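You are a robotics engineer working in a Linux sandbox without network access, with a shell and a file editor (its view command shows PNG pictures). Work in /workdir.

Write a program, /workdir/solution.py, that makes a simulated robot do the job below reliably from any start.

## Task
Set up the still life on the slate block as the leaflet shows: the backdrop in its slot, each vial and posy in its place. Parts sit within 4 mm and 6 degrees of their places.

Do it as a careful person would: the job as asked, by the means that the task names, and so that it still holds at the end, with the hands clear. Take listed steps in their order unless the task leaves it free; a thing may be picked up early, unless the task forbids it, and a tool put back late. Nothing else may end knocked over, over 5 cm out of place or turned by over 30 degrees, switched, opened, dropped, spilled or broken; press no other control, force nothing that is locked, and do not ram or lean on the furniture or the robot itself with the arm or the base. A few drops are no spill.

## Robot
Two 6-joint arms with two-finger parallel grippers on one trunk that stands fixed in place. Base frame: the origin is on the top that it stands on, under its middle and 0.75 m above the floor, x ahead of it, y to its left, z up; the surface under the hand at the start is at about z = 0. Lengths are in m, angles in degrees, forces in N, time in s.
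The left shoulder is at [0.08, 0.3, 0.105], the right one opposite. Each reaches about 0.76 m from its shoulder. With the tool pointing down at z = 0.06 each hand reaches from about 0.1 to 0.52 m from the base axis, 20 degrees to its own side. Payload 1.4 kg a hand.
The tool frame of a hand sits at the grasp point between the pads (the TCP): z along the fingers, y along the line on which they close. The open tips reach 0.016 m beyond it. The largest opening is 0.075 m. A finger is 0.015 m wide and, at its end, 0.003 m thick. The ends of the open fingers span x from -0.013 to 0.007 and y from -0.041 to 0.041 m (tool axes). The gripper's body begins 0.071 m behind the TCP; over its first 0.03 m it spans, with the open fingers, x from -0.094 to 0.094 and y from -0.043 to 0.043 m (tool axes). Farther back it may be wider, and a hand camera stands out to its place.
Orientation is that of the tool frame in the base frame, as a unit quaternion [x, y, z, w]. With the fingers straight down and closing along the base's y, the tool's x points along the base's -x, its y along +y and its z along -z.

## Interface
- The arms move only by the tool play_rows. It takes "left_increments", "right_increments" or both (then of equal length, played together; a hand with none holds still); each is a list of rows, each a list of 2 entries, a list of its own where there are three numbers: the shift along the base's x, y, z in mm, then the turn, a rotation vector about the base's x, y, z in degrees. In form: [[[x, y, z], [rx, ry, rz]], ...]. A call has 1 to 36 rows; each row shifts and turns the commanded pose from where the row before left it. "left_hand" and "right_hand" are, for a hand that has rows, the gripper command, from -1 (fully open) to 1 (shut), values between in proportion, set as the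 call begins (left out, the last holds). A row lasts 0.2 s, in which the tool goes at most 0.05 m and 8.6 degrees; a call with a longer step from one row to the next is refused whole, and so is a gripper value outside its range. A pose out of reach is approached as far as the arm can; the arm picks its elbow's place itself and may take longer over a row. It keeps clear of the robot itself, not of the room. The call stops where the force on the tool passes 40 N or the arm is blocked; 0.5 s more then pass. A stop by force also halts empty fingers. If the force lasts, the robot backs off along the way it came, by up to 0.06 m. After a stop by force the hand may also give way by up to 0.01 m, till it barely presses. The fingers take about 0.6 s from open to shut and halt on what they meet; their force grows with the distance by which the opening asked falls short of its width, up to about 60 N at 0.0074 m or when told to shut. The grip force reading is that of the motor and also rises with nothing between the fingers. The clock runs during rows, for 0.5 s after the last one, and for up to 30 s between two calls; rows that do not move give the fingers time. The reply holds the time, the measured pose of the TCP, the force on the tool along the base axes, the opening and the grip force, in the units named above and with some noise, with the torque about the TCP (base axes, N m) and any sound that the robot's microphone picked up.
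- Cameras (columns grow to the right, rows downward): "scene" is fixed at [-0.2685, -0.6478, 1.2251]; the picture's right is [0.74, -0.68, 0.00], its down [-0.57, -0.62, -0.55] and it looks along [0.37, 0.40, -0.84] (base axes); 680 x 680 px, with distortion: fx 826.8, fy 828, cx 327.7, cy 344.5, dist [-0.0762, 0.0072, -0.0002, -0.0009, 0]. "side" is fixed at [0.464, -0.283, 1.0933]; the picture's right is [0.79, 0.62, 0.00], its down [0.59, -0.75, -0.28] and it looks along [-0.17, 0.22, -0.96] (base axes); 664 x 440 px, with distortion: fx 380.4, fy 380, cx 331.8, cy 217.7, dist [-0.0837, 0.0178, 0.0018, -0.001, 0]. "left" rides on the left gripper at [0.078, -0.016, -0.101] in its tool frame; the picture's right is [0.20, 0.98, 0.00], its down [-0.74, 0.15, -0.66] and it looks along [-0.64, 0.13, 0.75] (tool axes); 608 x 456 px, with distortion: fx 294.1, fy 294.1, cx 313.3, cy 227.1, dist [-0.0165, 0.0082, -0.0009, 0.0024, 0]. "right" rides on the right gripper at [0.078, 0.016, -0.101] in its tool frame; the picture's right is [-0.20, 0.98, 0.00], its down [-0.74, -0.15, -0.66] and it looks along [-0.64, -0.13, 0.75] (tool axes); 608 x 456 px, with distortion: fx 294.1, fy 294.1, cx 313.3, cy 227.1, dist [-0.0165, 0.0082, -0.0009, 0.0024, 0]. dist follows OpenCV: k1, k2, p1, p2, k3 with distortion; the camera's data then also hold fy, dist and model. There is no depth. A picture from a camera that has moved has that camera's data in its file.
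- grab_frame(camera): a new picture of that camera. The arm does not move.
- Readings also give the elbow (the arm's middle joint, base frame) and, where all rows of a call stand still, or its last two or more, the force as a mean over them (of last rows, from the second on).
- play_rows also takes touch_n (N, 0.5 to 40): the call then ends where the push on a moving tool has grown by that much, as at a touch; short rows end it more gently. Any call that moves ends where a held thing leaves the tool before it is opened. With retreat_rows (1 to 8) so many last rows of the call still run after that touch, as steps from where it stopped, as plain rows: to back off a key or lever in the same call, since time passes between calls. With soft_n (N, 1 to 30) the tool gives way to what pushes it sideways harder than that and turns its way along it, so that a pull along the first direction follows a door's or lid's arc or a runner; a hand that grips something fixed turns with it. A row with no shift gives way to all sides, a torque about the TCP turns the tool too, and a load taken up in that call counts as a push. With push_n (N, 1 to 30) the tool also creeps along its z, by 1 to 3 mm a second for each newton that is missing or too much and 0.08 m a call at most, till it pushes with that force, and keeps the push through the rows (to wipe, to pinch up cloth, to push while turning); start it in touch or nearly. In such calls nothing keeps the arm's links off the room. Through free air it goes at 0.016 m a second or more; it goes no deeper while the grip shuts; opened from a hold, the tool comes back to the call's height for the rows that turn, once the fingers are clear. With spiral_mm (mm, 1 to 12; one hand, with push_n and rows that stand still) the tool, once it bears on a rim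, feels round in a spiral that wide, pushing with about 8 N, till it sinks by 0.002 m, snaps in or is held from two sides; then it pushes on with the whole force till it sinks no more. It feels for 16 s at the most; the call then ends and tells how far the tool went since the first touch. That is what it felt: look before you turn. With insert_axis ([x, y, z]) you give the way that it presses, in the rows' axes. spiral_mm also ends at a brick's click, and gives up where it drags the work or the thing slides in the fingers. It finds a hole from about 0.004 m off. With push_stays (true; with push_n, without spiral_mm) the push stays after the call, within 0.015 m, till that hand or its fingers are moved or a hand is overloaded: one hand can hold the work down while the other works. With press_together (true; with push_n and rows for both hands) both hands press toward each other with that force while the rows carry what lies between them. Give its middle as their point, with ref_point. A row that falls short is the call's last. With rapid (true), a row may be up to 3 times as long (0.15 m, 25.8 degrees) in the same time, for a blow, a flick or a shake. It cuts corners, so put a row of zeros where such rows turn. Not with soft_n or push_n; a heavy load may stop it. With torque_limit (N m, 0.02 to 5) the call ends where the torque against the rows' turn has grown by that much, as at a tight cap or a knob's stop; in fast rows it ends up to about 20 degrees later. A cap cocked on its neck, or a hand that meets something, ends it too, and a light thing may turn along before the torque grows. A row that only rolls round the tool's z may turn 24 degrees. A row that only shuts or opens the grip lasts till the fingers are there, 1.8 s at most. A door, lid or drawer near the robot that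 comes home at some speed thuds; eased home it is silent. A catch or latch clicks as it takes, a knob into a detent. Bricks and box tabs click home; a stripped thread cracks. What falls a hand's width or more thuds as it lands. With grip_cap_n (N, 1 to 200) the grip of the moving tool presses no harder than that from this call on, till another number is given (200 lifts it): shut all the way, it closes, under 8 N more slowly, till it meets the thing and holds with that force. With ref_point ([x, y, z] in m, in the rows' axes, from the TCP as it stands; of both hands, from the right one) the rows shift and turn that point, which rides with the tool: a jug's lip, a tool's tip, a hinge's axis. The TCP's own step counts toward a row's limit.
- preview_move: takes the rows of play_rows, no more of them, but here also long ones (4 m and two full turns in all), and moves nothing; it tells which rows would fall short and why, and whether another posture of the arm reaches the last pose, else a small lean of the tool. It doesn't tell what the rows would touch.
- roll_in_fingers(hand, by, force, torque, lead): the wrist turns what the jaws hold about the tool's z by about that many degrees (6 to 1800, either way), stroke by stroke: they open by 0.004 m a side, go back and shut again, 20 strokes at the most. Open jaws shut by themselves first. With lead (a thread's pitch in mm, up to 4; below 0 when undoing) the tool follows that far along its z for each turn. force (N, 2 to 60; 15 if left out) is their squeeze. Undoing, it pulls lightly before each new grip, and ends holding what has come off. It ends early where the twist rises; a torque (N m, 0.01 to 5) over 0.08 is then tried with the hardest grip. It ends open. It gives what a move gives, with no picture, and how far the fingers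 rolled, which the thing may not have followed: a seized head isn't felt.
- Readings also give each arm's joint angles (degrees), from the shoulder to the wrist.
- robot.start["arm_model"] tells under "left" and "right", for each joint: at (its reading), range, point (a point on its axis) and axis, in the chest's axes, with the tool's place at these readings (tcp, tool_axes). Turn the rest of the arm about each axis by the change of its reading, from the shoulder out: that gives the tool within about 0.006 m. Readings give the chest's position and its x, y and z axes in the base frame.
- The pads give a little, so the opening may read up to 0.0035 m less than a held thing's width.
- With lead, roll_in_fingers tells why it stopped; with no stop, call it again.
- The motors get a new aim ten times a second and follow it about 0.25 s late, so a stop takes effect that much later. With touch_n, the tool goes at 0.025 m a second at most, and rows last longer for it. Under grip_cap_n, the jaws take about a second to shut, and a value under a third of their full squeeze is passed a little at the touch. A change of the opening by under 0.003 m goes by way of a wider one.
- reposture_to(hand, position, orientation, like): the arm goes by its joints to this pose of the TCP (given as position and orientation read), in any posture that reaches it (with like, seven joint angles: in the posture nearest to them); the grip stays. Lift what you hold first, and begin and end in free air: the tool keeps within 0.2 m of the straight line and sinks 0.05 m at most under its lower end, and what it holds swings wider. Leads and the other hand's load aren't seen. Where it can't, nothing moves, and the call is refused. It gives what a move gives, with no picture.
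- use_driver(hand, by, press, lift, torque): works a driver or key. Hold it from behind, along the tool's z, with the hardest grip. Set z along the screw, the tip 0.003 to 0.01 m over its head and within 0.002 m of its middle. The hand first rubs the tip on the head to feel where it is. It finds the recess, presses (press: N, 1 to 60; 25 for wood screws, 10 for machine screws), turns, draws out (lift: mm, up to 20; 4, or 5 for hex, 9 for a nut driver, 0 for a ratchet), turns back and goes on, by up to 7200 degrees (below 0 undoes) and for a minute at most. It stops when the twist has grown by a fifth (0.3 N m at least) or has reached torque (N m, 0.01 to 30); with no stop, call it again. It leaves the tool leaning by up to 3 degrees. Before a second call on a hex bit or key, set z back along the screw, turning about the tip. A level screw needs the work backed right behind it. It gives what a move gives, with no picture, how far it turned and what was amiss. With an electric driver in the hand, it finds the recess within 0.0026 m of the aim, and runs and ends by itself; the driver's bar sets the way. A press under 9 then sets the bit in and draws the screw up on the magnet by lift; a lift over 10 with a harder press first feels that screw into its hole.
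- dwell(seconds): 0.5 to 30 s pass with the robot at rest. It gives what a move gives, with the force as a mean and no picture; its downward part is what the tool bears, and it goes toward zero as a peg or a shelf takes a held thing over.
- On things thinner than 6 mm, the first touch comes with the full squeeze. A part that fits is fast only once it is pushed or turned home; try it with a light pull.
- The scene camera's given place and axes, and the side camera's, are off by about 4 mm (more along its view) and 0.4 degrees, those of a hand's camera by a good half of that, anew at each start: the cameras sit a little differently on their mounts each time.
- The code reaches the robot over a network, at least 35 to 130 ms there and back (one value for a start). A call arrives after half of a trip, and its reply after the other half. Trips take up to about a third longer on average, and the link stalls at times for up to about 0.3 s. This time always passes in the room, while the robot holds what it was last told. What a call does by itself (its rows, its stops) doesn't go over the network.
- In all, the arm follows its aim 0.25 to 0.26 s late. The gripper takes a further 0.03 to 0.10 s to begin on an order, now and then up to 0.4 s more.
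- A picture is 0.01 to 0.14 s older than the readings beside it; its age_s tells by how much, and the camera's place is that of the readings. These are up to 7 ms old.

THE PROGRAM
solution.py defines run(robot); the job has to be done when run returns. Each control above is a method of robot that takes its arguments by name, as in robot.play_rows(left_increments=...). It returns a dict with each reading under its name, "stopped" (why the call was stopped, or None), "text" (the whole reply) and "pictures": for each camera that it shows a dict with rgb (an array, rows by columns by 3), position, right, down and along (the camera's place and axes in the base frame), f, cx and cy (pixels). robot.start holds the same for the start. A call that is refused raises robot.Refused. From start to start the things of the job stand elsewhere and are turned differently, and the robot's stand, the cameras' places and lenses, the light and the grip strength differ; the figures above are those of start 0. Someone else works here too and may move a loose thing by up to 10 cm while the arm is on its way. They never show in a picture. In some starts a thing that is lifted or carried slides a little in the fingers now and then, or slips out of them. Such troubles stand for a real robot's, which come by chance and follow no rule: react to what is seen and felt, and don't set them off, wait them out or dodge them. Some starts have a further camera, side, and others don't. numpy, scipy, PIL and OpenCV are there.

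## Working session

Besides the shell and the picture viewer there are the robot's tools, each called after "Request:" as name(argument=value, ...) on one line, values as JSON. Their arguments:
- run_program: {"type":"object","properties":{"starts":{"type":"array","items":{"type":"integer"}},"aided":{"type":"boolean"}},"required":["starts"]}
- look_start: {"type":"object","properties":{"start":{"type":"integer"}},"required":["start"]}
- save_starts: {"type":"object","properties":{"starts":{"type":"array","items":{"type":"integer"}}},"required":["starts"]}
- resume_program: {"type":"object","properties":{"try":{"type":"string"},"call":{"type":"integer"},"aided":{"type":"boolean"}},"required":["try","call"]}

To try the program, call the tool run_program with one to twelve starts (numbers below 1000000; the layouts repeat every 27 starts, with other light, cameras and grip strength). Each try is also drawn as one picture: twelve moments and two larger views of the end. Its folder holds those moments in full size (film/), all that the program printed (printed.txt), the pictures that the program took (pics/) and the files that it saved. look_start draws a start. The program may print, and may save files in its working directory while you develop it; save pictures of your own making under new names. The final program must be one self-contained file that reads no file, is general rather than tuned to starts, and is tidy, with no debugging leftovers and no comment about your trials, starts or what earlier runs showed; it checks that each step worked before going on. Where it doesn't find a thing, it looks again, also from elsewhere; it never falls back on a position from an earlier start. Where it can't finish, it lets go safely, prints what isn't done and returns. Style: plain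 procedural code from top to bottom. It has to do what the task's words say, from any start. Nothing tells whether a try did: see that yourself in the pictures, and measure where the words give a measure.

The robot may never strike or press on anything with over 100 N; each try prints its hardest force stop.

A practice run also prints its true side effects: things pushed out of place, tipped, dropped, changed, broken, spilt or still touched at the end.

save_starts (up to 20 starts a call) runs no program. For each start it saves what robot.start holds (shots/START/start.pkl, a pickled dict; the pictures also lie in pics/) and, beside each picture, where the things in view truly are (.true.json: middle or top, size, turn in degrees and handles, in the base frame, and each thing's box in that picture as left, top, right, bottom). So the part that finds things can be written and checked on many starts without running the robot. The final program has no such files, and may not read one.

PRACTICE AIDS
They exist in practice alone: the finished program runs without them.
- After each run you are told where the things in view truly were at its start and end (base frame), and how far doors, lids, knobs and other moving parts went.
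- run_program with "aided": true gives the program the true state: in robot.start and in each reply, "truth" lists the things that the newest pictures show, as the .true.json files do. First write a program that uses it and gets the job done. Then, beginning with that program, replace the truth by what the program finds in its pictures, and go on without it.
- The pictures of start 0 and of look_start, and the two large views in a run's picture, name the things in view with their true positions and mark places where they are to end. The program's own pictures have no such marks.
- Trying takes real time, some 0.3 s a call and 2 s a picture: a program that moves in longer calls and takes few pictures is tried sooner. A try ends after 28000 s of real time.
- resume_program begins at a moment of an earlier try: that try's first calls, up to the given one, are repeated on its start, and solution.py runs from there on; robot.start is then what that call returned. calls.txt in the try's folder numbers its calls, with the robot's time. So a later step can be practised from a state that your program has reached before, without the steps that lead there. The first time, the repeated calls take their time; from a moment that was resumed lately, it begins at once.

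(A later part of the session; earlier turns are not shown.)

```bash
cd /workdir && cat src/e_plan.py src/f_move.py
```

```text
from c_room import *
# ---------------------------------------------------------------- grips and ways

OPENING = {"board": 0.026, "vial": 0.042, "posy": 0.032}
LETTING_GO = {"board": 0.02, "vial": 0.034, "posy": 0.024}
THICKNESS = {"board": BOARD_THICK, "vial": 2 * VIAL_RADIUS, "posy": 2 * STEM_RADIUS}
ROOMY, TIGHT, HOVER = 0.014, 0.003, 0.01
BOARD_TWISTS = np.radians([0, 6, -6, 12, -12, 17, -17])  # where no grip is square to it, the board turns into the fingers
NO_LOAD = np.zeros((0, 4))


def obstacles_for(job, hand, without=(), berth=0.0):
    return body_solids(hand, job["q"][OTHER[hand]], berth) + [
        solid for name, pose in job["world"].items() if name not in without for solid in solids(name, pose)]


def gap_to_part(name, grips, balls):
    centres = balls[:, :3] @ np.swapaxes(grips[..., :3, :3], -1, -2) + grips[..., None, :3, 3]
    return np.min([(np.linalg.norm(np.maximum(abs(centres - centre) - half, 0), axis=-1) - rounding - balls[:, 3]).min(-1)
                   for _, centre, half, rounding, _ in solids(name, np.eye(4))], 0)


def exits_of(name, grips):
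    """For each grip, three shifts in the part's frame that free the open fingers, and which of them are of use."""
    back = -grips[:, :3, 2]
    ways = np.stack([back, UP + 0 * back, unit(back * [1, 1, 0] + [1e-6, 0, 0])], 1)
    lengths = np.arange(0.02, 0.125, 0.01)
    moved = shifted(grips[:, None, None], ways[:, :, None] * lengths[:, None])
    free = gap_to_part(name, moved, FINGER_BALLS) > 0.014
    unhindered = np.minimum(gap_to_part(name, moved, PALM_BALLS),
                            gap_to_part(name, moved, FINGER_BALLS + [0, OPENING[kind_of(name)] / 2, 0, 0])) > 0
    usable = (free & np.logical_and.accumulate(unhindered, -1)).any(-1)
    return ways * lengths[free.argmax(-1)][..., None], usable


def grips_of(name):
    """The tool's poses in a part's frame that hold it, and how much less each is liked."""
    kind = kind_of(name)
    if kind == "board":
        options = [(x, z, lean, 0, 0.01 * abs(x)) for x in (-0.08, -0.06, -0.03, 0, 0.03, 0.06, 0.08)
                   for z in (0.06, 0.1, 0.14, 0.17, 0.19, 0.21) for lean in range(-110, 111, 10)]
    elif kind == "vial":
        top = VIAL_HEIGHT[name]
        options = [(0, z, lean, 0, 0.03 * z + 0.003 * (abs(lean) < 20)) for z in (top - 0.012, max(0.038, top - 0.034))
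                   for lean in (-90, -75, -60, -45, -30, -15, 0, 15, 30, 45, 60)]
    else:
        options = [(0, z, lean, back, 0.03 * (0.104 - z) + 0.3 * back) for z in (0.06, 0.08, 0.104) for back in (0, 0.007)
                   for lean in (-120, -95, -80, -68, -58, -50, -42, 45, 55, 64, 72, 82, 100, 125)]
    x, z, lean, back, dislike = np.array(options).T
    grips = frame(about(1, -np.radians(lean)) @ np.diag([-1.0, 1, -1]), np.c_[x, 0 * x, z])
    grips = grips @ frame(position=np.c_[0.003 * (kind == "vial") + 0 * x, 0 * x, -back])
    camera = [0.083, 0, -0.107, 0.018]
    fingers = FINGER_BALLS + [0, THICKNESS[kind] / 2, 0, 0]
    usable = (gap_to_part(name, grips, np.vstack([PALM_BALLS, camera])) > 0.003) & (gap_to_part(name, grips, fingers) > -0.007)
    return grips[usable], dislike[usable]


def ways_in(name, grips):
    """The ways by which a held part can enter its place: poses relative to the seated part, the deepest first."""
    if name not in POSIES:
        return [(frame(position=np.outer((0, BLOCK_TOP - BLOCK_FLOOR + HOVER), UP))[:, None], 0.0)]
    full = VIAL_HEIGHT[VIAL_OF[name]] - VIAL_FLOOR
    deep = np.clip(grips[:, 2, 3] - 0.026, 0.03, full)
    shallow = np.clip(full + grips[:, 2, 3] - 0.118, 0.034, full)
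    ways = []
    for depth, lean, dislike in ((deep, 0, 0), (shallow, 0, 0.002), (shallow, -10, 0.004), (shallow, 10, 0.004)):
        depths = np.array([depth, 0.014 + 0 * deep, -HOVER + 0 * deep])
        leans = np.radians([0.3 * lean, lean, lean])[:, None]
        ways.append((frame(about(1, leans), full * UP) @ frame(position=-depths[..., None] * UP), dislike))
    return ways


def rate(job, hand, name, pose, grips, placing=False, extra=()):
    """For each grip, the most room that the hand has at a part's pose and on its way to and from there."""
    obstacles = obstacles_for(job, hand, [name]) + list(extra)
    width = (LETTING_GO if placing else OPENING)[kind_of(name)]
    spins = pose @ frame(about(2, np.radians(np.arange(0, 360, 180 if name == "board" else 6))))
    spins = spins[abs(spins[:, 2, 1]) < 0.45]
    best = [{"score": -1.0}] * len(grips)
    for steps, dislike in ways_in(name, grips) if placing else [(np.eye(4)[None, None], 0.0)]:
        parts = np.broadcast_to(spins[None, :, None] @ steps[:, None], (len(steps), len(spins), len(grips), 4, 4))
        if not placing:
            parts = np.concatenate([parts, shifted(parts, 0.028 * UP)])
        q, room = joints_for(hand, parts @ grips)
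        wanted = np.array([choice["score"] for choice in best]) < ROOMY - dislike
        spin, grip = np.nonzero((room.min(0) > 0) & wanted)
        if not len(grip):
            continue
        score = room_score(hand, q[:, spin, grip], room[:, spin, grip], obstacles, width)
        spin, grip, score = spin[score > 0], grip[score > 0], score[score > 0]
        if not len(grip):
            continue
        released = steps[0] @ grips  # a posy that is let go early sinks on between the fingers
        exits, usable = exits_of(name, released)
        usable &= (gap_to_part(name, released, np.vstack([PALM_BALLS, FINGER_BALLS + [0, width / 2, 0, 0]])) > 0)[:, None]
        away = spins[spin, None] @ shifted(released[grip, None], exits[grip] * np.reshape((0.5, 1), (2, 1, 1, 1)))
        scores = room_score(hand, *joints_for(hand, away), obstacles, width)
        scores = np.where(usable[grip], np.minimum(scores, score[:, None]), -1) - [0, 0.001, 0.001]
        scores -= dislike + 0.01 * abs(spins[spin, 2, 1:2]) + 0.001 * (q[0, spin, grip, 4:5] ** 2)
        for g in np.unique(grip):
            k = np.flatnonzero(grip == g)[scores[grip == g].max(1).argmax()]
            if scores[k].max() > best[g]["score"]:
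                best[g] = {"score": scores[k].max(), "hand": hand, "grip": grips[g], "parts": parts[:, spin[k], g],
                           "away": away[1, k, scores[k].argmax()]}
    return best


def room_score(hand, q, room, obstacles, width):
    """The least of the gaps and of the joints' room (0.2 m a radian) along the first axis; little gain once roomy."""
    gaps = np.zeros(room.shape)
    if (room > 0).any():
        gaps[room > 0] = clearance(hand, q[room > 0], obstacles, width, limit=0.03)
    least = np.minimum(gaps, 0.2 * room + TIGHT * (room > 0)).min(0)
    return np.minimum(least, 0.016 + 0.2 * least)


def scores_of(choices):
    return np.array([choice["score"] for choice in choices])


def resting_pose(name, x, y, yaw):
    if name in POSIES:
        return lying(flat_frame(x, y, yaw), POSY_RESTING, 0.105, POSY_SLOPE)
    return flat_frame(x, y, yaw)


def free_spots(job, name, count):
    """Poses on the table where a part can be put down to be taken anew, the roomiest first."""
    poses = np.array([resting_pose(name, *spot) for spot in RANDOM.uniform((0.08, -0.6, -np.pi), (0.52, 0.3, np.pi), (8 * count, 3))])
    centres = part_balls(name)[:, :3] @ np.swapaxes(poses[:, :3, :3], 1, 2) + poses[:, None, :3, 3]
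    things = [rod(foot, foot + 0.1 * UP, 0.1) for foot in (FOOT["left"], FOOT["right"], 0 * UP)] + [
        solid for other, pose in job["world"].items() if other != name for solid in solids(other, pose)]
    gaps = np.min([np.linalg.norm(np.maximum(abs((centres - centre) @ rotation) - half, 0), axis=-1).min(1) - rounding
                   for rotation, centre, half, rounding, _ in things], 0)
    gaps[~on_table(job["world"]["table"], centres, 0.07).all(1)] = 0
    order = np.argsort(-np.minimum(gaps, 0.06), kind="stable")
    return poses[order[gaps[order] > 0.03][:count]]


def plan_transfer(job, name):
    """How to take a part, and where to put it down first if that grip cannot bring it to its place."""
    grips, dislike = grips_of(name)
    for _, grip in job["held"].values():
        grips, dislike = np.concatenate([grip[None], grips]), np.r_[0, dislike]
    dislike = np.tile(dislike, 2)
    goal = place_of(name, job["world"]["block"])
    for twist in BOARD_TWISTS if name == "board" and not job["held"] else (0,):
        twisted = frame(about(2, twist) @ grips[:, :3, :3], grips[:, :3, 3])
        picks = [choice for hand in HANDS for choice in rate(job, hand, name, job["world"][name], twisted)]
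        if scores_of(picks).max() > 2 * TIGHT:
            break
    taking = (scores_of(picks) - dislike * 0.5) * RANDOM.uniform(0.85 ** job["mishaps"], 1, len(picks))
    for hand in job["held"]:
        taking = np.where(np.arange(len(picks)) == HANDS.index(hand) * len(grips), ROOMY, -1.0)
    placing = np.concatenate([scores_of(rate(job, hand, name, goal, grips, True)) for hand in HANDS]) - dislike
    direct = np.minimum(taking, placing)
    score, pick, spot = direct.max(), picks[direct.argmax()], None
    hope = min(taking.max(), placing.max(), ROOMY)
    if score < 0.7 * hope and name == "board":
        for k in np.argsort(-taking * RANDOM.uniform(0.7, 1, len(taking)))[:8]:
            if score < min(0.7 * hope, taking[k]):
                passing = min(taking[k], plan_handover(job, HANDS[k // len(grips)], name, grips[k % len(grips)])["score"])
                if passing > score:
                    score, pick = passing, picks[k]
    elif score < 0.7 * hope:
        useful = (np.maximum(taking, placing) > max(score, 0.4 * hope)).reshape(2, -1)
        for pose in free_spots(job, name, 150):
            between = np.full(useful.shape, -1.0)
            for k, hand in enumerate(HANDS):
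                if useful[k].any():
                    between[k, useful[k]] = scores_of(rate(job, hand, name, pose, grips[useful[k]]))
            first, second = np.minimum(taking, between.ravel()), np.minimum(placing, between.ravel())
            if min(first.max(), second.max()) > max(score, 1.25 * direct.max()) + 0.001:
                score, pick, spot = min(first.max(), second.max()), picks[first.argmax()], pose
            if score > 0.85 * hope:
                break
    return score, pick, spot


def next_part(job, names):
    """Which of these parts to set first, so that the tightest of them has the most room."""
    block, room = job["world"]["block"], {}
    for name in names:
        grips = grips_of(name)[0]
        others = [other for other in names if other != name]
        room[name] = max(scores_of(rate(job, hand, name, job["world"][name], grips)).max() for hand in HANDS)
        for count in range(len(others), -1, -1):
            for earlier in itertools.combinations(others, count):
                extra = [solid for other in earlier for solid in solids(other, place_of(other, block))]
                best = room.get((name, frozenset(others)), -1)
                for hand in HANDS[::-1]:
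                    if best < ROOMY:
                        best = max(best, scores_of(rate(job, hand, name, place_of(name, block), grips, True, extra)).max())
                room[name, frozenset(earlier)] = best
    return max(itertools.permutations(names), key=lambda order: sorted(
        np.minimum([room[order[0]]] + [room[name, frozenset(order[:k])] for k, name in enumerate(order)], ROOMY)))[0]


def plan_handover(job, giver, name, grip, any_grip=False):
    """A pose in the air where the other hand can take the board, if possible by a grip that suits its place."""
    taker = OTHER[giver]
    grips, dislike = grips_of(name)
    parked = dict(job, q=PARKED)
    placing = scores_of(rate(parked, taker, name, place_of(name, job["world"]["block"]), grips, True)) - dislike
    own = scores_of(rate(parked, giver, name, place_of(name, job["world"]["block"]), grips, True)) - dislike
    if any_grip:
        placing = 0.5 * ROOMY - dislike
    elif placing.max() < 0.6 * min(own.max(), ROOMY):
        placing = ROOMY - dislike
    grips, placing = np.concatenate([grips, flat_frame(0, 0, np.pi) @ grips]), np.tile(placing, 2)
    apart = np.linalg.norm(grips[:, :3, 3] - grip[:3, 3], axis=1) > 0.08
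    useful = apart & (placing > 0.5 * min(placing[apart].max(), ROOMY))
    grips, placing = grips[useful], placing[useful]
    exits, usable = exits_of(name, grips)
    count, best = 60000, {"score": 0.0}
    which, way = RANDOM.integers(len(grips), size=count), RANDOM.integers(3, size=count)
    yaw, lean, tilt = RANDOM.uniform(-1, 1, (3, count)) * [[np.pi], [0.9], [0.5]]
    poses = frame(about(2, yaw) @ about(0, lean) @ about(1, tilt), RANDOM.uniform((0.15, -0.25, 0.18), (0.5, 0.25, 0.5), (count, 3)))
    poses = poses @ frame(position=-UP * BOARD_HEIGHT / 2)
    giver_exits, giver_usable = exits_of(name, grip[None])
    leave = giver_exits[0, giver_usable[0].argmax()]
    q_giver, room_giver = joints_for(giver, poses @ shifted(grip, np.outer((0, 1), leave))[:, None])
    q_taker, room_taker = joints_for(taker, poses @ np.stack([grips[which], shifted(grips[which], exits[which, way])]))
    promise = np.minimum(0.1 * np.minimum(room_giver, room_taker).min(0), placing[which]) * usable[which, way]
    promise *= 1 - 0.15 * np.hypot(lean, tilt)
    for k in np.argsort(-promise * RANDOM.uniform(0.6, 1, count))[:400]:
        if promise[k] > best["score"]:
            there = dict(job, q={giver: q_giver[0, k], taker: q_taker[0, k]})
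            gap = min(clearance(giver, q_giver[:, k], obstacles_for(there, giver, [name]), OPENING[name]).min(),
                      clearance(taker, q_taker[:, k], obstacles_for(there, taker, [name]), OPENING[name]).min(),
                      clearance(giver, q_giver[0, k], obstacles_for(parked, giver, [name]), 0, load_of(name, grip))[0])
            if min(0.6 * gap, promise[k]) > best["score"]:
                best = {"score": min(0.6 * gap, promise[k]), "hand": taker, "grip": grips[which[k]], "parts": poses[k][None],
                        "away": poses[k] @ shifted(grips[which[k]], exits[which[k], way[k]]), "leave": leave}
    return best if any_grip or best["score"] > TIGHT else plan_handover(job, giver, name, grip, True)


def load_of(name, grip):
    balls = part_balls(name)
    return np.c_[apply(inverse(grip), balls[:, :3]), balls[:, 3]]


def between(a, b, step):
    return np.linspace(a, b, int(np.linalg.norm((b - a) * JOINT_LEVER) / step) + 2)


def find_way(hand, start, goal, obstacles, width, load, margin):
    """Postures between which the arm moves clear of everything: two random trees, then short cuts."""
    ends = np.array([start, goal])
    at_ends = clearance(hand, ends, obstacles, width, load)

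    def reached(a, b):
        line = between(a, b, 0.008)
        needed = (at_ends - 0.002 + 0.12 * np.linalg.norm((line[:, None] - ends) * JOINT_LEVER, axis=2)).min(1)
        bad = np.flatnonzero(clearance(hand, line, obstacles, width, load) < np.minimum(needed, margin))
        return (b, True) if not len(bad) else (line[max(bad[0] - 2, 0)], False)

    trees = [[[start]], [[goal]]]
    for attempt in range(900):
        grown, other = trees[attempt % 2], trees[1 - attempt % 2]
        aim = grown[RANDOM.integers(len(grown))][-1] + RANDOM.normal(size=6) * RANDOM.choice((0.1, 0.3, 0.8)) * (attempt > 0)
        aim = np.clip(aim, JOINT_LOW + 0.06, JOINT_HIGH - 0.06) if attempt else start
        for tree in (grown, other):
            nearest = tree[np.linalg.norm((np.array([way[-1] for way in tree]) - aim) * JOINT_LEVER, axis=1).argmin()]
            aim, met = reached(nearest[-1], aim)
            tree.append(nearest + [aim])
        if met:
            break
    else:
        return None
    way = trees[0][-1] + trees[1][-1][-2::-1]
    for _ in range(2):
        points = [start] + [q for a, b in zip(way, way[1:]) for q in between(a, b, 0.1)[1:]]
        way, k = [start], 0
        while k < len(points) - 1:
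            k = next((j for j in range(len(points) - 1, k + 1, -1) if reached(points[k], points[j])[1]), k + 1)
            way.append(points[k])
    return way
from e_plan import *
# ---------------------------------------------------------------- moving

# Per joint: how far friction holds it back, how that and its sag grow with each N m of weight, and its N m a radian.
STICTION = np.radians([0.45, 0.43, 0.3, 0.6, 0.62, 0.63])
STICTION_UNDER_LOAD = np.radians([0, 0.095, 0.105, 0.25, 0.8, 0])
SAG = np.radians([0, 0.023, 0.027, 0.08, 0.55, 0])
MOST_DROOP = np.radians([0.4, 0.6, 0.6, 1.5, 1.5, 1.5])
STIFFNESS = np.array([80, 80, 80, 10, 10, 10.0])
SWAY = np.array([1, 1, -1, 1, 1, 1])
LINK_MASS = ((0, 0, 0, 0), (1.47, 0, 0, 0.13), (0.98, 0.12, 0, 0.054), (0.47, 0.06, 0, 0.054), (0.4, 0, 0, 0), (0.7, 0.075, 0, -0.005))
OUT_OF_REACH = "out of reach"
HELD_WIDTH = {"board": (0.0009, 0.005), "vial": (0.0155, 0.022), "posy": (0.002, 0.014)}


def check(condition, trouble):
    if not condition:
        raise RuntimeError(trouble)


def weight_torques(hand, q):
    rotations, points, _ = chain(hand, q)
    weights = [(mass, points[k] + rotations[k] @ centre) for k, (mass, *centre) in enumerate(LINK_MASS)]
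    moments = np.array([sum(mass * (centre - points[k]) for mass, centre in weights[k:]) for k in range(6)])
    return 9.81 * (np.cross(UP, moments) * [rotations[k][:, JOINT_AXIS[k]] for k in range(6)]).sum(1)


def joint_error(hand, q, trend, values):
    """How far the joints are from their readings: offset, play after the last motion, sag, and play under the weight."""
    torque = weight_torques(hand, q)
    return values[..., 0:6] + values[..., 6:12] * trend + values[..., 12:18] * torque + values[..., 18:24] * np.tanh(torque / 0.06)


def aim_for(job, hand, q, trend=0):
    """What to ask of the motors for a posture, and how far friction would hold each joint back from it."""
    torque = weight_torques(hand, q)
    return (q - joint_error(hand, q, trend, arm_values(job, hand)) - SAG * torque + job["droop"][hand],
            STICTION + STICTION_UNDER_LOAD * abs(torque))


def motor_angles(hand, pose):
    return joints_for(hand, STAND[hand] @ pose)[0]


def motor_pose(hand, angles):
    return inverse(STAND[hand]) @ tool_pose(hand, angles)


def arm_values(job, hand):
    return job["value"][job["index"][hand]]


def tool_of(job, hand):
    return tool_pose(hand, job["q"][hand])


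def take_readings(job, reply):
    job["reply"] = reply
    for hand in HANDS:
        job["read"][hand] = frame(Rotation.from_quat(reply[hand + "_orientation"]).as_matrix(), reply[hand + "_position"])
        angles = motor_angles(hand, job["read"][hand])
        job["q"][hand] = angles + joint_error(hand, angles, job["trend"][hand], arm_values(job, hand))
        job["width"][hand] = reply[hand + "_width"]


def send(job, hand, aims, **options):
    """Plays the rows that lead the commanded pose through these poses; tells why they were stopped, if so."""
    rows, before = [], job["aim"][hand]
    for aim in aims:
        shift, spin = 1000 * (aim - before)[:3, 3], np.degrees(turn_vector(aim[:3, :3] @ before[:3, :3].T))
        count = int(max(np.linalg.norm(shift) / 48, np.linalg.norm(spin) / 8.4)) + 1
        shift, spin = (shift / count).round(1), (spin / count).round(2)
        rows += [[shift, spin]] * count
        before = frame(turn(np.radians(count * spin)) @ before[:3, :3], before[:3, 3] + 0.001 * count * shift)
    job["aim"][hand] = before
    for chunk in np.array_split(np.array(rows), -(-len(rows) // 36)):
        take_readings(job, job["robot"].play_rows(**{hand + "_increments": chunk.tolist()}, **options))
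        if job["reply"]["stopped"] or OUT_OF_REACH in job["reply"]["text"]:
            job["aim"][hand] = job["read"][hand]
            job["adrift"].add(hand)
            return job["reply"]["stopped"] or OUT_OF_REACH
    return None


def follow(job, hand, postures, **options):
    """Goes through postures, one a row, aiming ahead by what the joints' friction holds back."""
    aims, before, trend = [], job["q"][hand], job["trend"][hand]
    for q in postures:
        trend, before = np.clip(trend + (q - before) / 0.004, -1, 1), q
        angles, stiction = aim_for(job, hand, q, trend)
        aims.append(angles + 0.9 * stiction * trend)
    job["trend"][hand] = trend
    return send(job, hand, motor_pose(hand, aims + [aims[-1], angles]), **options)


def paced(hand, way, step):
    """Postures along a way, about a step of the tool apart, easing in and out."""
    line = np.vstack([between(a, b, 0.003) for a, b in zip(way, way[1:])])
    moves = six_of(inverse(tool_pose(hand, line[:-1])) @ tool_pose(hand, line[1:]))
    length = np.r_[0, np.cumsum(np.max([np.linalg.norm(moves[:, :3], axis=1), 0.33 * np.linalg.norm(moves[:, 3:], axis=1),
                                        0.25 * abs(np.diff(line, axis=0)).max(1)], 0) + 1e-9)]
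    count = int(length[-1] / step) + 3
    steps = np.minimum(np.minimum(np.arange(count) + 1.0, count - 0.4 - np.arange(count)), 2.5)
    return np.array([np.interp(np.cumsum(steps) / steps.sum() * length[-1], length, angles) for angles in line.T]).T


def clear_way(job, hand, goal, berth):
    """Postures, one a row, that bring the arm with its load to a goal, as far from everything as can be found."""
    name, grip = job["held"].get(hand, (None, None))
    ends, bulk = np.array([job["q"][hand], goal]), (job["width"][hand], load_of(name, grip) if name else NO_LOAD)
    spare = clearance(hand, ends, body_solids(hand, job["q"][OTHER[hand]], berth), *bulk).min() - 0.025
    for berth, margin in ((np.clip(berth + spare, 0, berth), 0.028), (0, 0.022), (0, 0.012), (0, 0.012)):
        way = find_way(hand, *ends, obstacles_for(job, hand, [name], berth), *bulk, margin)
        if way is not None:
            break
    check(way is not None, f"the {hand} arm has no clear way")
    return paced(hand, way, 0.03 if name else 0.04)


def travel(job, hand, goal):
    """Brings the arm to a posture; where the robot won't go so near itself, it goes back and farther round."""
    start = job["q"][hand]
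    job["droop"][hand] *= abs(goal - start).max() < 0.5
    for berth in (0.035, 0.08):
        stopped = follow(job, hand, clear_way(job, hand, goal, berth))
        carry_along(job, hand)
        if not stopped and hand in job["adrift"]:
            regain_aim(job, hand, goal)
        if not stopped or abs(job["q"][hand] - goal).max() < 0.06:
            return
        check(stopped == OUT_OF_REACH, f"the {hand} arm was stopped: {stopped}")
        follow(job, hand, clear_way(job, hand, start, 0))
        carry_along(job, hand)
    check(False, f"the {hand} arm can't get past the robot's body")


def regain_aim(job, hand, posture):
    """After a call has ended early the commanded pose is in doubt; swayed free of friction, the arm shows it."""
    job["adrift"].discard(hand)
    settle(job, hand, tool_pose(hand, posture), np.inf)
    job["droop"][hand] = np.zeros(6)
    job["aim"][hand] = motor_pose(hand, aim_for(job, hand, job["q"][hand])[0])


def try_travel(job, hand, goal):
    """Travels where that is only of use, not needed; tells whether it got there."""
    try:
        travel(job, hand, goal)
    except RuntimeError:
        log("no travel", traceback.format_exc()[-200:])  # DEV
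        return False
    return True


def blend(a, b, count):
    share = np.arange(1, count + 1)[:, None] / count
    return frame(turn(share * turn_vector(b[:3, :3] @ a[:3, :3].T)) @ a[:3, :3], a[:3, 3] + share * (b - a)[:3, 3])


def glide(job, hand, pose, step=0.008, **options):
    """Moves the tool straight to a pose."""
    now = tool_of(job, hand)
    move = six_of(inverse(now) @ pose)
    count = int(max(np.linalg.norm(move[:3]), 0.2 * np.linalg.norm(move[3:])) / step) + 1
    stopped = follow(job, hand, joints_for(hand, blend(now, pose, count))[0], **options)
    carry_along(job, hand)
    return stopped


def settle(job, hand, pose, tolerance=0.0015, sway=1.4, point=(0, 0, 0)):
    """Frees the joints from their friction by a fading sway about the pose, until a point of the tool rests there."""
    q = joints_for(hand, pose)[0]
    job["trend"][hand] = np.zeros(6)
    for gain in (0.6, 0.5, 0.4, 0.3):
        angles, stiction = aim_for(job, hand, q)
        sizes = np.arange(sway, 0.3, -0.15)
        sizes = np.r_[np.repeat(sizes * (-1) ** np.arange(len(sizes))[::-1], 2), 0]
        send(job, hand, motor_pose(hand, angles + np.outer(sizes, SWAY * stiction)))
        carry_along(job, hand)
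        job["droop"][hand] = np.clip(job["droop"][hand] + gain * (q - job["q"][hand]), -MOST_DROOP, MOST_DROOP)
        tool, sway = tool_of(job, hand), min(sway, 1.2)
        miss = np.r_[(apply(tool, point) - apply(pose, point)) * [1, 1, 0.5], 0.08 * six_of(inverse(pose) @ tool)[3:]]
        if np.linalg.norm(miss) < tolerance or force_on(job, hand) > 7:
            break


def bear(job, hand, poses, points, forces, sway=0.9):
    """Leads the tool through poses, swaying against the joints' friction, while it presses with forces at points."""
    q = joints_for(hand, poses)[0]
    rotations, origins, _ = chain(hand, q)
    torques = np.stack([(np.cross(rotation[:, :, axis], points - origin) * forces).sum(1)
                        for rotation, origin, axis in zip(rotations, origins, JOINT_AXIS)], 1)
    sizes = sway * np.resize([1, 1, -1, -1], len(q)) * np.minimum(np.arange(len(q))[::-1] / 3, 1)
    job["trend"][hand] = np.zeros(6)
    angles, stiction = aim_for(job, hand, q[-1])
    send(job, hand, motor_pose(hand, angles + q - q[-1] + torques / STIFFNESS + np.outer(sizes, SWAY * stiction)))
    carry_along(job, hand)


def force_on(job, hand):
    return np.linalg.norm(job["reply"][hand + "_contact_force"])


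def holding(job, hand):
    least, most = HELD_WIDTH[kind_of(job["held"][hand][0])]
    return least < job["width"][hand] < most


def carry_along(job, hand):
    if hand in job["held"]:
        name, grip = job["held"][hand]
        job["world"][name] = tool_of(job, hand) @ inverse(grip)
        job["spots"].pop(name, None)
        check(holding(job, hand), f"the {hand} hand has no hold of the {title_of(name)}")


def set_fingers(job, hand, width, rows=2, **options):
    send(job, hand, [job["aim"][hand]] * rows, **{hand + "_hand": float(np.clip(1 - width / 0.0375, -1, 1))}, **options)
    return job["width"][hand]


def park(job, hand):
    if abs(job["q"][hand] - PARKED[hand]).max() > 0.1:
        travel(job, hand, PARKED[hand])


def lift_clear(job, hand, table):
    """Raises a hand straight up and off a near wall, leaning it only as far as the wrist needs, and draws it in."""
    way, start = [job["q"][hand]], tool_of(job, hand)
    if clearance(hand, way[0], solids("table", table)[:1], job["width"][hand])[0] < 0.03:
        start = shifted(start, -0.02 * table[:3, 1])
    leans = turn(np.outer(np.arange(0, 1.2, 0.02), about(2, way[0][0]) @ [0, -1, 0])) @ start[:3, :3]
    for z in np.arange(start[2, 3] + 0.01, 0.32, 0.02):
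        q, room = joints_for(hand, frame(leans, np.r_[start[:2, 3], z]))
        if room.max() > 0.02:
            way.append(q[np.argmax(room > 0.02)])
    check(not follow(job, hand, paced(hand, way + [np.r_[way[-1][0], LOOKOUT[1:]]], 0.03)), f"the {hand} arm can't rise")
```

```bash
cd /workdir && cat src/g_map.py
```

```text
from d_see import *
from f_move import *
# ---------------------------------------------------------------- one estimate of arms, cameras and things

# What is unknown of an arm: its joints' offsets, play and sag, its camera's mount and its foot.
ARM_DOUBT = 0.001 * np.array([9, 9, 9, 45, 45, 45, 2, 1, 1, 1, 1, 1.3, 0.01, 1.3, 1, 12, 10, 4, 0.01, 3, 1, 2, 2, 2,
                              2.2, 2.2, 2.2, 3.5, 3.5, 3.5, 6, 4, 4, 8, 12, 7])
MOUNT_PART, STAND_PART = slice(24, 30), slice(30, 36)
FIXED_CAMERA_DOUBT = np.array([0.004, 0.004, 0.007, 0.007, 0.007, 0.007])
HAND_VIEW_DOUBT = np.array([0.0004] * 3 + [0.0015] * 3)
RESTING_DOUBT = {"block": (0.01, 0.01, 1e-5, 1e-5, 1e-5, 0.06), "board": (0.01, 0.01, 0.0005, 0.02, 0.002, 0.08),
                 "vial": (0.01, 0.01, 0.0003, 0.002, 0.002, 1e-5), "lying": (0.001, 0.01, 0.01, 0.06, 0.025, 1e-5)}
# How a part may stand in its opening: in any way, and when it has sunk home.
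SEATED_DOUBT = {"board": (0.0015, 0.0005, 0.003, 0.035, 0.03, 0.003), "vial": (0.0005, 0.0005, 0.003, 0.01, 0.01, 1e-5),
                "posy": (0.001, 0.001, 0.0015, 0.03, 0.03, 1e-5)}
HOME_DOUBT = {"board": (0.0006, 0.0005, 0.0005, 0.035, 0.004, 0.003), "vial": (0.0005, 0.0005, 0.0008, 0.01, 0.01, 1e-5),
              "posy": SEATED_DOUBT["posy"]}
LEAST_COLOUR = {"vial": 0.08, "posy": 0.2}


def new_unknowns(job, doubt):
    doubt, first = np.array(doubt, float), len(job["value"])
    job["value"], job["doubt"] = np.r_[job["value"], 0 * doubt], np.r_[job["doubt"], doubt]
    job["spread"] = block_diag(job["spread"], np.diag(doubt ** 2))
    return first + np.arange(len(doubt))


def expect(job, name, pose, doubt=None, hinge=np.eye(4)):
    """From now on the thing is taken to be near this pose: resting on the table, or within a doubt about a hinge."""
    if doubt is None:
        doubt = RESTING_DOUBT[kind_of(name) if pose[2, 2] > 0.5 else "lying"]
        hinge = frame(position=POSY_HEAD * UP if name in POSIES else middle_of(name))
    job["world"][name] = pose
    job["spots"][name] = {"pose": pose, "hinge": hinge, "index": new_unknowns(job, doubt)}


def spot_pose(job, spot):
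    return spot["pose"] @ spot["hinge"] @ nudge(job["value"][spot["index"]]) @ inverse(spot["hinge"])


def camera_pose(view, values):
    name = view["name"]
    if name not in HANDS:
        return view["read"] @ nudge(values)
    foot = frame(position=FOOT[name])
    tool = motor_pose(name, view["angles"] + joint_error(name, view["angles"], view["trend"], values))
    return foot @ nudge(values[..., STAND_PART]) @ inverse(foot) @ tool @ view["mount"] @ nudge(values[..., MOUNT_PART] + values[..., len(ARM_DOUBT):])


def take_view(job, name, picture=None):
    view = make_view(name, picture or job["robot"].grab_frame(camera=name)["pictures"][name])
    view["index"] = job["index"][name]
    view["gripped"] = {part: job["width"][hand] for hand, (part, _) in job["held"].items()}
    view["in hand"], view["seated"] = job["held"].get(name, [None])[0], set(job["done"])
    if name in HANDS:
        view["index"] = np.r_[view["index"], new_unknowns(job, HAND_VIEW_DOUBT)]
        view["angles"], view["trend"] = motor_angles(name, view["read"] @ inverse(MOUNT[name])), job["trend"][name]
        view["mount"] = MOUNT[name]
    values = job["value"][view["index"]]
    view["pose"] = camera_pose(view, values)
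    view["slopes"] = six_of(inverse(view["pose"]) @ camera_pose(view, values + 1e-6 * np.eye(len(values)))).T / 1e-6
    mask_robot(view, job["q"], job["width"], MOUNT[name] @ nudge(values[MOUNT_PART]) if name in HANDS else None)
    for old in job["views"][:-40]:
        del old["rgb"], old["free"]
    job["views"] = job["views"][-40:] + [view]
    return view


def slopes_of(view, spot, seen):
    """How a thing's pose before a camera changes with the unknowns, and which these are."""
    return np.hstack([adjoint(spot["hinge"]), -adjoint(inverse(seen)) @ view["slopes"]]), np.r_[spot["index"], view["index"]]


def blockers_for(job, names):
    return [solid for other, pose in job["world"].items() if other not in (*names, "table", "unseen") for solid in solids(other, pose)]


def lookalikes_of(job, name):
    """What a posy's stem can be mistaken for."""
    others = [other for other in (*POSIES, "orange") if name in POSIES and other != name and other in job["world"]]
    return [solid for other in others for solid in solids(other, job["world"][other])]


def sight(job, view, name):
    """Looks for a thing where it is expected: 1 if it is there (and noted), -1 if not, 0 if the view can't tell."""
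    spot, pose, blockers = job["spots"][name], job["world"][name], blockers_for(job, [name])
    slopes, index = slopes_of(view, spot, inverse(view["pose"]) @ pose)
    spread = slopes @ job["spread"][np.ix_(index, index)] @ slopes.T + np.diag([0.0005] * 3 + [0.003] * 3) ** 2
    local = apply(inverse(view["pose"]) @ pose, middle_of(name))
    edge_on = name == view["in hand"] == "board"
    if edge_on or local[2] < 0.3 * np.linalg.norm(local) or match([view], name, pose[None], 0.004)[1][0] < 0.1:
        return 0
    starts = [(pose, 6)] + [(pose, 14)] * (name == view["in hand"])
    if np.sqrt(np.trace(spread[:3, :3])) * view["f"][0] / local[2] > 2:
        starts.append((search([view], name, pose[None], 2 * np.linalg.cholesky(spread), gap=0.008)[0], 6))
    fits = [fit(view, name, pose, 4 * spread, blockers, lookalikes_of(job, name), *start) for start in starts]
    found = max(fits, key=lambda result: result["hits"] * result["share"])
    job.setdefault("log", []).append((name, view, found))  # DEV
    if found["visible"] < (15 if name in COLUMN else 25 if found["share"] > 0.75 else 50):
        return int(name in POSIES and colour_shares([view], name, pose, blockers).sum() > 0.5)
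    if found["share"] < 0.55:
        return -1 if found["share"] < 0.4 else 0
    seen = inverse(view["pose"]) @ found["pose"]
    depth = np.r_[local @ seen[:3, :3] * {"vial": 0.03, "posy": 0.15}.get(kind_of(name), 0.003), 0, 0, 0]
    nod = adjoint(frame(position=middle_of(name)))[:, 3:] @ np.cross(unit(local) @ seen[:3, :3], UP) * 0.1 * (name in COLUMN)
    flaws = adjoint(frame(position=middle_of(name))) * ([0.1] * 3 + [8 if name in COLUMN else 1] * 3) * local[2] / view["f"][0]
    noise = np.outer(depth, depth) + np.outer(nod, nod) + flaws @ flaws.T
    weight = found["information"] @ np.linalg.inv(np.eye(6) + noise @ found["information"])
    job["sightings"].append({"view": view, "spot": spot, "seen": seen, "weight": weight, "rest": found["rest"],
                             "hits": found["hits"], "trust": 1.0})
    job["sightings"][-1]["name"] = name  # DEV
    return 1


def adjust(job):
    """Solves for all unknowns so that they best explain all sightings; those that don't agree lose their trust."""
    value = job["value"]
    for round_ in range(3):
        matrix, pull = np.diag(job["doubt"] ** -2), value / job["doubt"] ** 2
        for note in job["sightings"]:
            view, spot = note["view"], note["spot"]
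            if "slopes" not in note:
                note["slopes"], note["index"] = slopes_of(view, spot, note["seen"])
            miss = note["slopes"] @ value[note["index"]]
            if "rgb" in view:
                note["base"] = six_of(inverse(view["pose"] @ note["seen"]) @ spot_pose(job, spot)) + note["rest"] - miss
            miss = miss + note["base"]
            if round_:
                note["trust"] = 1 / (1 + miss @ note["weight"] @ miss / 16)
            weighted = note["trust"] * note["slopes"].T @ note["weight"]
            matrix[np.ix_(note["index"], note["index"])] += weighted @ note["slopes"]
            pull[note["index"]] += weighted @ miss
        value -= np.linalg.solve(matrix, pull)
        for view in job["views"]:
            view["pose"] = camera_pose(view, value[view["index"]])
    job["spread"] = np.linalg.inv(matrix)
    job["world"].update({name: spot_pose(job, spot) for name, spot in job["spots"].items()})
    for hand in HANDS:
        foot = frame(position=FOOT[hand])
        STAND[hand] = foot @ nudge(arm_values(job, hand)[STAND_PART]) @ inverse(foot)
        JOINT_OFFSET[hand] = arm_values(job, hand)[:6]
    take_readings(job, job["reply"])


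def within(job, name, doubt):
    """Whether the pictures allow that a thing is within this smaller doubt of where it was expected."""
    index = job["spots"][name]["index"]
    offset = job["value"][index]
    return offset @ np.linalg.solve(job["spread"][np.ix_(index, index)] + np.diag(doubt) ** 2, offset) < 12


def narrow(job, name, doubt):
    job["doubt"][job["spots"][name]["index"]] = doubt
    adjust(job)


def astray(job, note, name):
    """Whether a sighting disagrees with all else, and by more than a flaw in the picture could cause."""
    view, points = note["view"], outline_points(job, name)
    seen = apply(view["pose"] @ note["seen"] @ inverse(job["world"][name]), points)
    return (note["trust"] < 0.12 and np.median(np.linalg.norm(seen - points, axis=1)) > 0.003
            and np.median(np.linalg.norm(project(view, seen) - project(view, points), axis=1)) > 2)


def look(job, camera):
    """Takes a picture and tells for each thing whether it is where it is expected."""
    view = take_view(job, camera)
    verdicts = {name: sight(job, view, name) for name in job["spots"]}
    if 1 in verdicts.values():
        adjust(job)
    for note in job["sightings"]:
        for name in verdicts:
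            if note["view"] is view and note["spot"] is job["spots"][name] and astray(job, note, name):
                verdicts[name] = -1
    return verdicts


def glance(job, cameras, sought=None):
    """Tells how far these cameras agree that the sought thing is there; any other thing that has gone is a trouble."""
    verdicts = [look(job, camera) for camera in cameras]
    totals = {name: sum(verdict[name] for verdict in verdicts) for name in job["spots"]}
    missed = [name for name in totals if totals[name] < 0 and name != sought]
    verdicts += [look(job, camera) for camera in job["fixed"] if missed and camera not in cameras]
    gone = [name for name in missed if sum(verdict[name] for verdict in verdicts) < 0]
    for name in gone:
        del job["spots"][name]
    check(not gone, "no longer seen where it was: " + ", ".join(map(title_of, gone)))
    return totals.get(sought)


def try_pose(job, name, views, pose, doubt=None):
    """How well the views bear out a thing in a pose (0 if too few do, -1 if they don't), and the job as it would then stand."""
    trial = dict(job, world=dict(job["world"]), spots=dict(job["spots"]), sightings=[])
    expect(trial, name, pose, doubt)
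    if name == "block":
        trial["world"].update({part: place_of(part, pose) for part in job["done"]})
    if name == "board" and doubt is None:
        trial["world"]["holder"] = holder_of(pose)
    verdicts = [sight(trial, view, name) for view in views]
    if name in COLUMN:
        fitted = {note["view"]["number"]: note["view"]["pose"] @ note["seen"] for note in trial["sightings"]}
        shares = np.concatenate([colour_shares([view], name, fitted.get(view["number"], pose), blockers_for(trial, [name])) for view in views])
        if shares.sum() <= LEAST_COLOUR[kind_of(name)] * len(shares):
            return -1, trial
    votes = list({view["number"] if view["name"] in HANDS else view["name"]: verdict
                  for view, verdict in zip(views, verdicts) if verdict}.values())
    log("    try", name, (pose[:3, 3] * 1000).round(), pose[:3, 2], verdicts)  # DEV
    if not votes or sum(votes) < 0:
        return -1, trial
    job["hunches"][name] = apply(pose, middle_of(name))
    if sum(votes) == 0 or votes.count(1) < (1 if pose is job["world"].get(name) else 2):
        return 0, trial
    return sum(note["hits"] for note in trial["sightings"]) * votes.count(1) / len(votes), trial


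def find(job, name, views, more=()):
    """Searches the views for a thing anywhere on the table or in further poses; the one whose outline fits best counts."""
    trials = [try_pose(job, name, views, pose, doubt) for pose, doubt in more]
    for pose in itertools.islice(find_anywhere(views, name, job["world"]["table"]), 3):
        trials.append(try_pose(job, name, views, pose))
        merit, best = max(trials, key=lambda trial: trial[0])
        if merit >= 0:
            break
    if merit > 0:
        job.update(best, sightings=job["sightings"] + best["sightings"])
        adjust(job)
    return merit > 0


def viewpoints(job, hand, names, points, near, far):
    """Postures from which a hand's camera sees these points of things: the postures, the eyes and the share in sight."""
    count, middle = 12000, np.mean(points, 0)
    along = unit(RANDOM.normal(size=(count, 3)))
    along[:, 2] = -abs(along[:, 2])
    right = unit(np.cross(RANDOM.normal(size=(count, 3)), along))
    axes = np.stack([right, np.cross(along, right), along], -1)
    cameras = frame(axes @ about(1, RANDOM.uniform(-0.4, 0.4, count)) @ about(0, RANDOM.uniform(-0.45, -0.25, count)),
                    middle - along * RANDOM.uniform(near, far, (count, 1)))
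    q, room = joints_for(hand, cameras @ inverse(MOUNT[hand]))
    q, cameras = q[room > 0.06][:1500], cameras[room > 0.06][:1500]
    if len(q):
        clear = clearance(hand, q, obstacles_for(job, hand, berth=0.06 if job["held"] else 0.035), job["width"][hand]) > 0.03
        q, cameras = q[clear], cameras[clear]
    eyes = cameras[:, :3, 3]
    x, y, z = np.moveaxis((points - eyes[:, None]) @ cameras[:, :3, :3], -1, 0)
    in_picture = (abs(x) < 0.93 * z) & (y > -0.7 * z) & (y < np.maximum(-0.2 * z, abs(x) - 0.45 * z))
    unhidden = in_sight(eyes[:, None], points, blockers_for(job, names) + body_solids(hand, job["q"][OTHER[hand]]))
    return q, eyes, (in_picture & unhidden & stands_out(eyes[:, None], points, lookalikes_of(job, names[0]))).mean(1)


def outline_points(job, name):
    points = np.vstack([stroke_[0] for stroke_ in rough_outline(name)])
    return apply(job["world"][name], points[points[:, 2] < (0.125 if name in POSIES else 1)])


def free_hands(job):
    return [hand for hand in HANDS if hand not in job["held"]]


def doubt_at(job, name, point):
    """The covariance of a point of a thing, in the base's axes; height counts less."""
    spot = job["spots"][name]
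    slopes = np.diag([1, 1, 0.5]) @ job["world"][name][:3, :3] @ adjoint(shifted(spot["hinge"], -point))[:3]
    return slopes @ job["spread"][np.ix_(spot["index"], spot["index"])] @ slopes.T


def view_closely(job, name, doubt):
    """Brings a free hand's camera near a part, to look across the way in which it is in doubt; lists the hand that went."""
    base, points = VIAL_OF.get(name, "block"), outline_points(job, name)
    if name != base and np.linalg.norm(off_place(job, name)) < 0.15:
        points = np.vstack([points, outline_points(job, base)[::3]])
    options = []
    for hand, (near, far) in itertools.product(free_hands(job), ((0.16, 0.38), (0.38, 0.65))):
        q, eyes, share = viewpoints(job, hand, [name, base], points, near, far)
        offsets = eyes - points.mean(0)
        merit = (3 * share - 2 * (unit(offsets) @ doubt * unit(offsets)).sum(1) / np.trace(doubt) - 3 * np.linalg.norm(offsets, axis=1)
                 - (name in COLUMN) * unit(offsets)[:, 2] ** 2 - 0.3 * np.linalg.norm((q - job["q"][hand]) * JOINT_LEVER, axis=1))
        options += [(merit[k] + RANDOM.uniform(0, 0.2), hand, q[k]) for k in np.flatnonzero(share > 0.4)]
    if not options:
        return []
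    _, hand, posture = max(options, key=lambda option: option[0])
    return [hand] if try_travel(job, hand, posture) else []


def inspect(job, name, point, wanted):
    """Looks at a part, also from nearer, till a point of it is known to so many metres; above 0 if it is where expected."""
    middle = apply(job["world"][name], middle_of(name))
    cameras = [camera for camera in free_hands(job) + job["fixed"] + list(job["held"])
               if camera not in HANDS or unit(apply(inverse(tool_of(job, camera) @ MOUNT[camera]), middle))[2] > 0.55]
    verdict = glance(job, cameras, name)
    for _ in range(2 if wanted > 0.0015 else 4):
        doubt = doubt_at(job, name, point)
        log("    inspect", name, verdict, np.sqrt(np.linalg.eigvalsh(doubt)[-1]).round(4))  # DEV
        if verdict < 1 or np.linalg.eigvalsh(doubt)[-1] > wanted ** 2:
            verdict += glance(job, view_closely(job, name, doubt), name)
    return verdict


def off_place(job, name):
    return apply(job["world"][name], middle_of(name)) - apply(place_of(name, job["world"]["block"]), middle_of(name))


def survey(job):
    """Finds the table and all things from high up, looking again from elsewhere for those not seen at first."""
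    for camera in job["fixed"]:
        take_view(job, camera, job["robot"].start["pictures"][camera])
    table = find_table(job["views"])[0]
    for hand in HANDS:
        lift_clear(job, hand, table)
    for hand, inward in zip(HANDS, (-1, 1)):
        set_fingers(job, hand, 0.03, 1)
        for angle in (1.2, 0.6, 0.0):
            try_travel(job, hand, LOOKOUT + inward * np.array([angle, 0, 0, 0, 0, 1.7]))
            for camera in [hand] + job["fixed"] * (angle > 1):
                take_view(job, camera)
    job["world"]["unseen"] = np.eye(4)
    for round_ in range(9):
        if find_all(job):
            job["world"]["rest"] = find_rest(job["views"], [job["world"][name] for name in POSIES])
            del job["world"]["unseen"]
            return
        hunches = [point for name, point in job["hunches"].items() if name not in job["spots"]]
        look_around(job, hunches[0] if hunches and round_ % 3 < 2 else None)
    check(False, "not found: " + ", ".join(name for name in THINGS if name not in job["world"]))


def find_all(job):
    views, fixed = job["views"], [view for view in job["views"] if view["name"] not in HANDS]
    job["world"]["table"] = find_table(views)[0]
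    if "block" not in job["spots"] and not (find(job, "block", fixed) and anchor(job, views) or find(job, "block", views)):
        return False
    job["world"]["table"] = find_table(views)[0]
    job["world"]["leaflet"] = next(find_anywhere(views, "leaflet", job["world"]["table"]))
    return all([name in job["spots"] or find(job, name, views) for name in THINGS])


def anchor(job, views):
    for view in views:
        if view["name"] in HANDS and sight(job, view, "block") > 0:
            adjust(job)
    return True


def look_around(job, near=None):
    """More pictures of the table, or of the part of it near a point, with both hands and the fixed cameras."""
    for hand in 2 * free_hands(job):
        point = FOOT[hand] + RANDOM.uniform((0.1, -0.3, 0), (0.5, 0.3, 0)) if near is None else (near + RANDOM.normal(0, 0.05, 3)) * [1, 1, 0]
        q, eyes, share = viewpoints(job, hand, THINGS, point[None] + 0.04 * UP, 0.3, 0.6)
        if len(q) and try_travel(job, hand, q[np.argmax(share + unit(eyes - point)[:, 2])]):
            look(job, hand)
    for camera in job["fixed"]:
        look(job, camera)


def calibrate(job):
    """Views the block and the board from very different postures, which shows how each arm is off."""
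    for hand in HANDS:
        used = [job["q"][hand]]
        for name in ("block", "board", "block", "block", "orange", "block", "teal", "block", "block"):
            for near, far in ((0.2, 0.33), (0.3, 0.5)):
                q, _, share = viewpoints(job, hand, [name], outline_points(job, name), near + 0.06 * (name == "board"), far)
                q = q[share > 0.65]
                if len(q) > 15:
                    apart = np.linalg.norm((q[:, None] - np.array(used)) * [1, 1, 1, 1, 1, 0.6], axis=2)
                    used.append(q[np.argmax(apart.min(1) - 0.25 * apart[:, -1])])
                    try_travel(job, hand, used[-1])
                    if -1 in look(job, hand).values():
                        glance(job, job["fixed"] + [hand])
                    break
        park(job, hand)
    job["sightings"] = []
    expect(job, "block", job["world"]["block"], [1e-5] * 6)
    for view in job["views"]:
        for name in THINGS:
            sight(job, view, name)
    adjust(job)
    for name in ("table", "leaflet", "rest"):
        job["world"][name] = search(job["views"], name, job["world"][name][None], np.diag([0.02, 0.02, 0, 0, 0, 0.05]))[0]
    job["world"]["holder"] = holder_of(job["world"]["board"])
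    job["calibrated"] = True
    save(job, "cal")  # DEV


def begin(robot):
    job = {"robot": robot, "fixed": [name for name in robot.start["pictures"] if name not in HANDS],
           "value": np.zeros(0), "doubt": np.zeros(0), "spread": np.zeros((0, 0)), "index": {},
           "views": [], "sightings": [], "spots": {}, "world": {}, "held": {}, "exit": {}, "done": set(), "mishaps": 0,
           "straightened": dict.fromkeys(THINGS, 0), "hunches": {}, "unconfirmed": set(), "calibrated": False,
           "grip known": False, "grip shown": False, "adrift": set(), "read": {}, "q": {}, "width": {},
           "trend": {hand: np.zeros(6) for hand in HANDS}, "droop": {hand: np.zeros(6) for hand in HANDS}}
    for hand in HANDS:
        STAND[hand], JOINT_OFFSET[hand] = np.eye(4), np.zeros(6)
        job["index"][hand] = new_unknowns(job, ARM_DOUBT)
    for camera in job["fixed"]:
        job["index"][camera] = new_unknowns(job, FIXED_CAMERA_DOUBT)
    take_readings(job, robot.start)
    job["aim"] = dict(job["read"])
    return job
```

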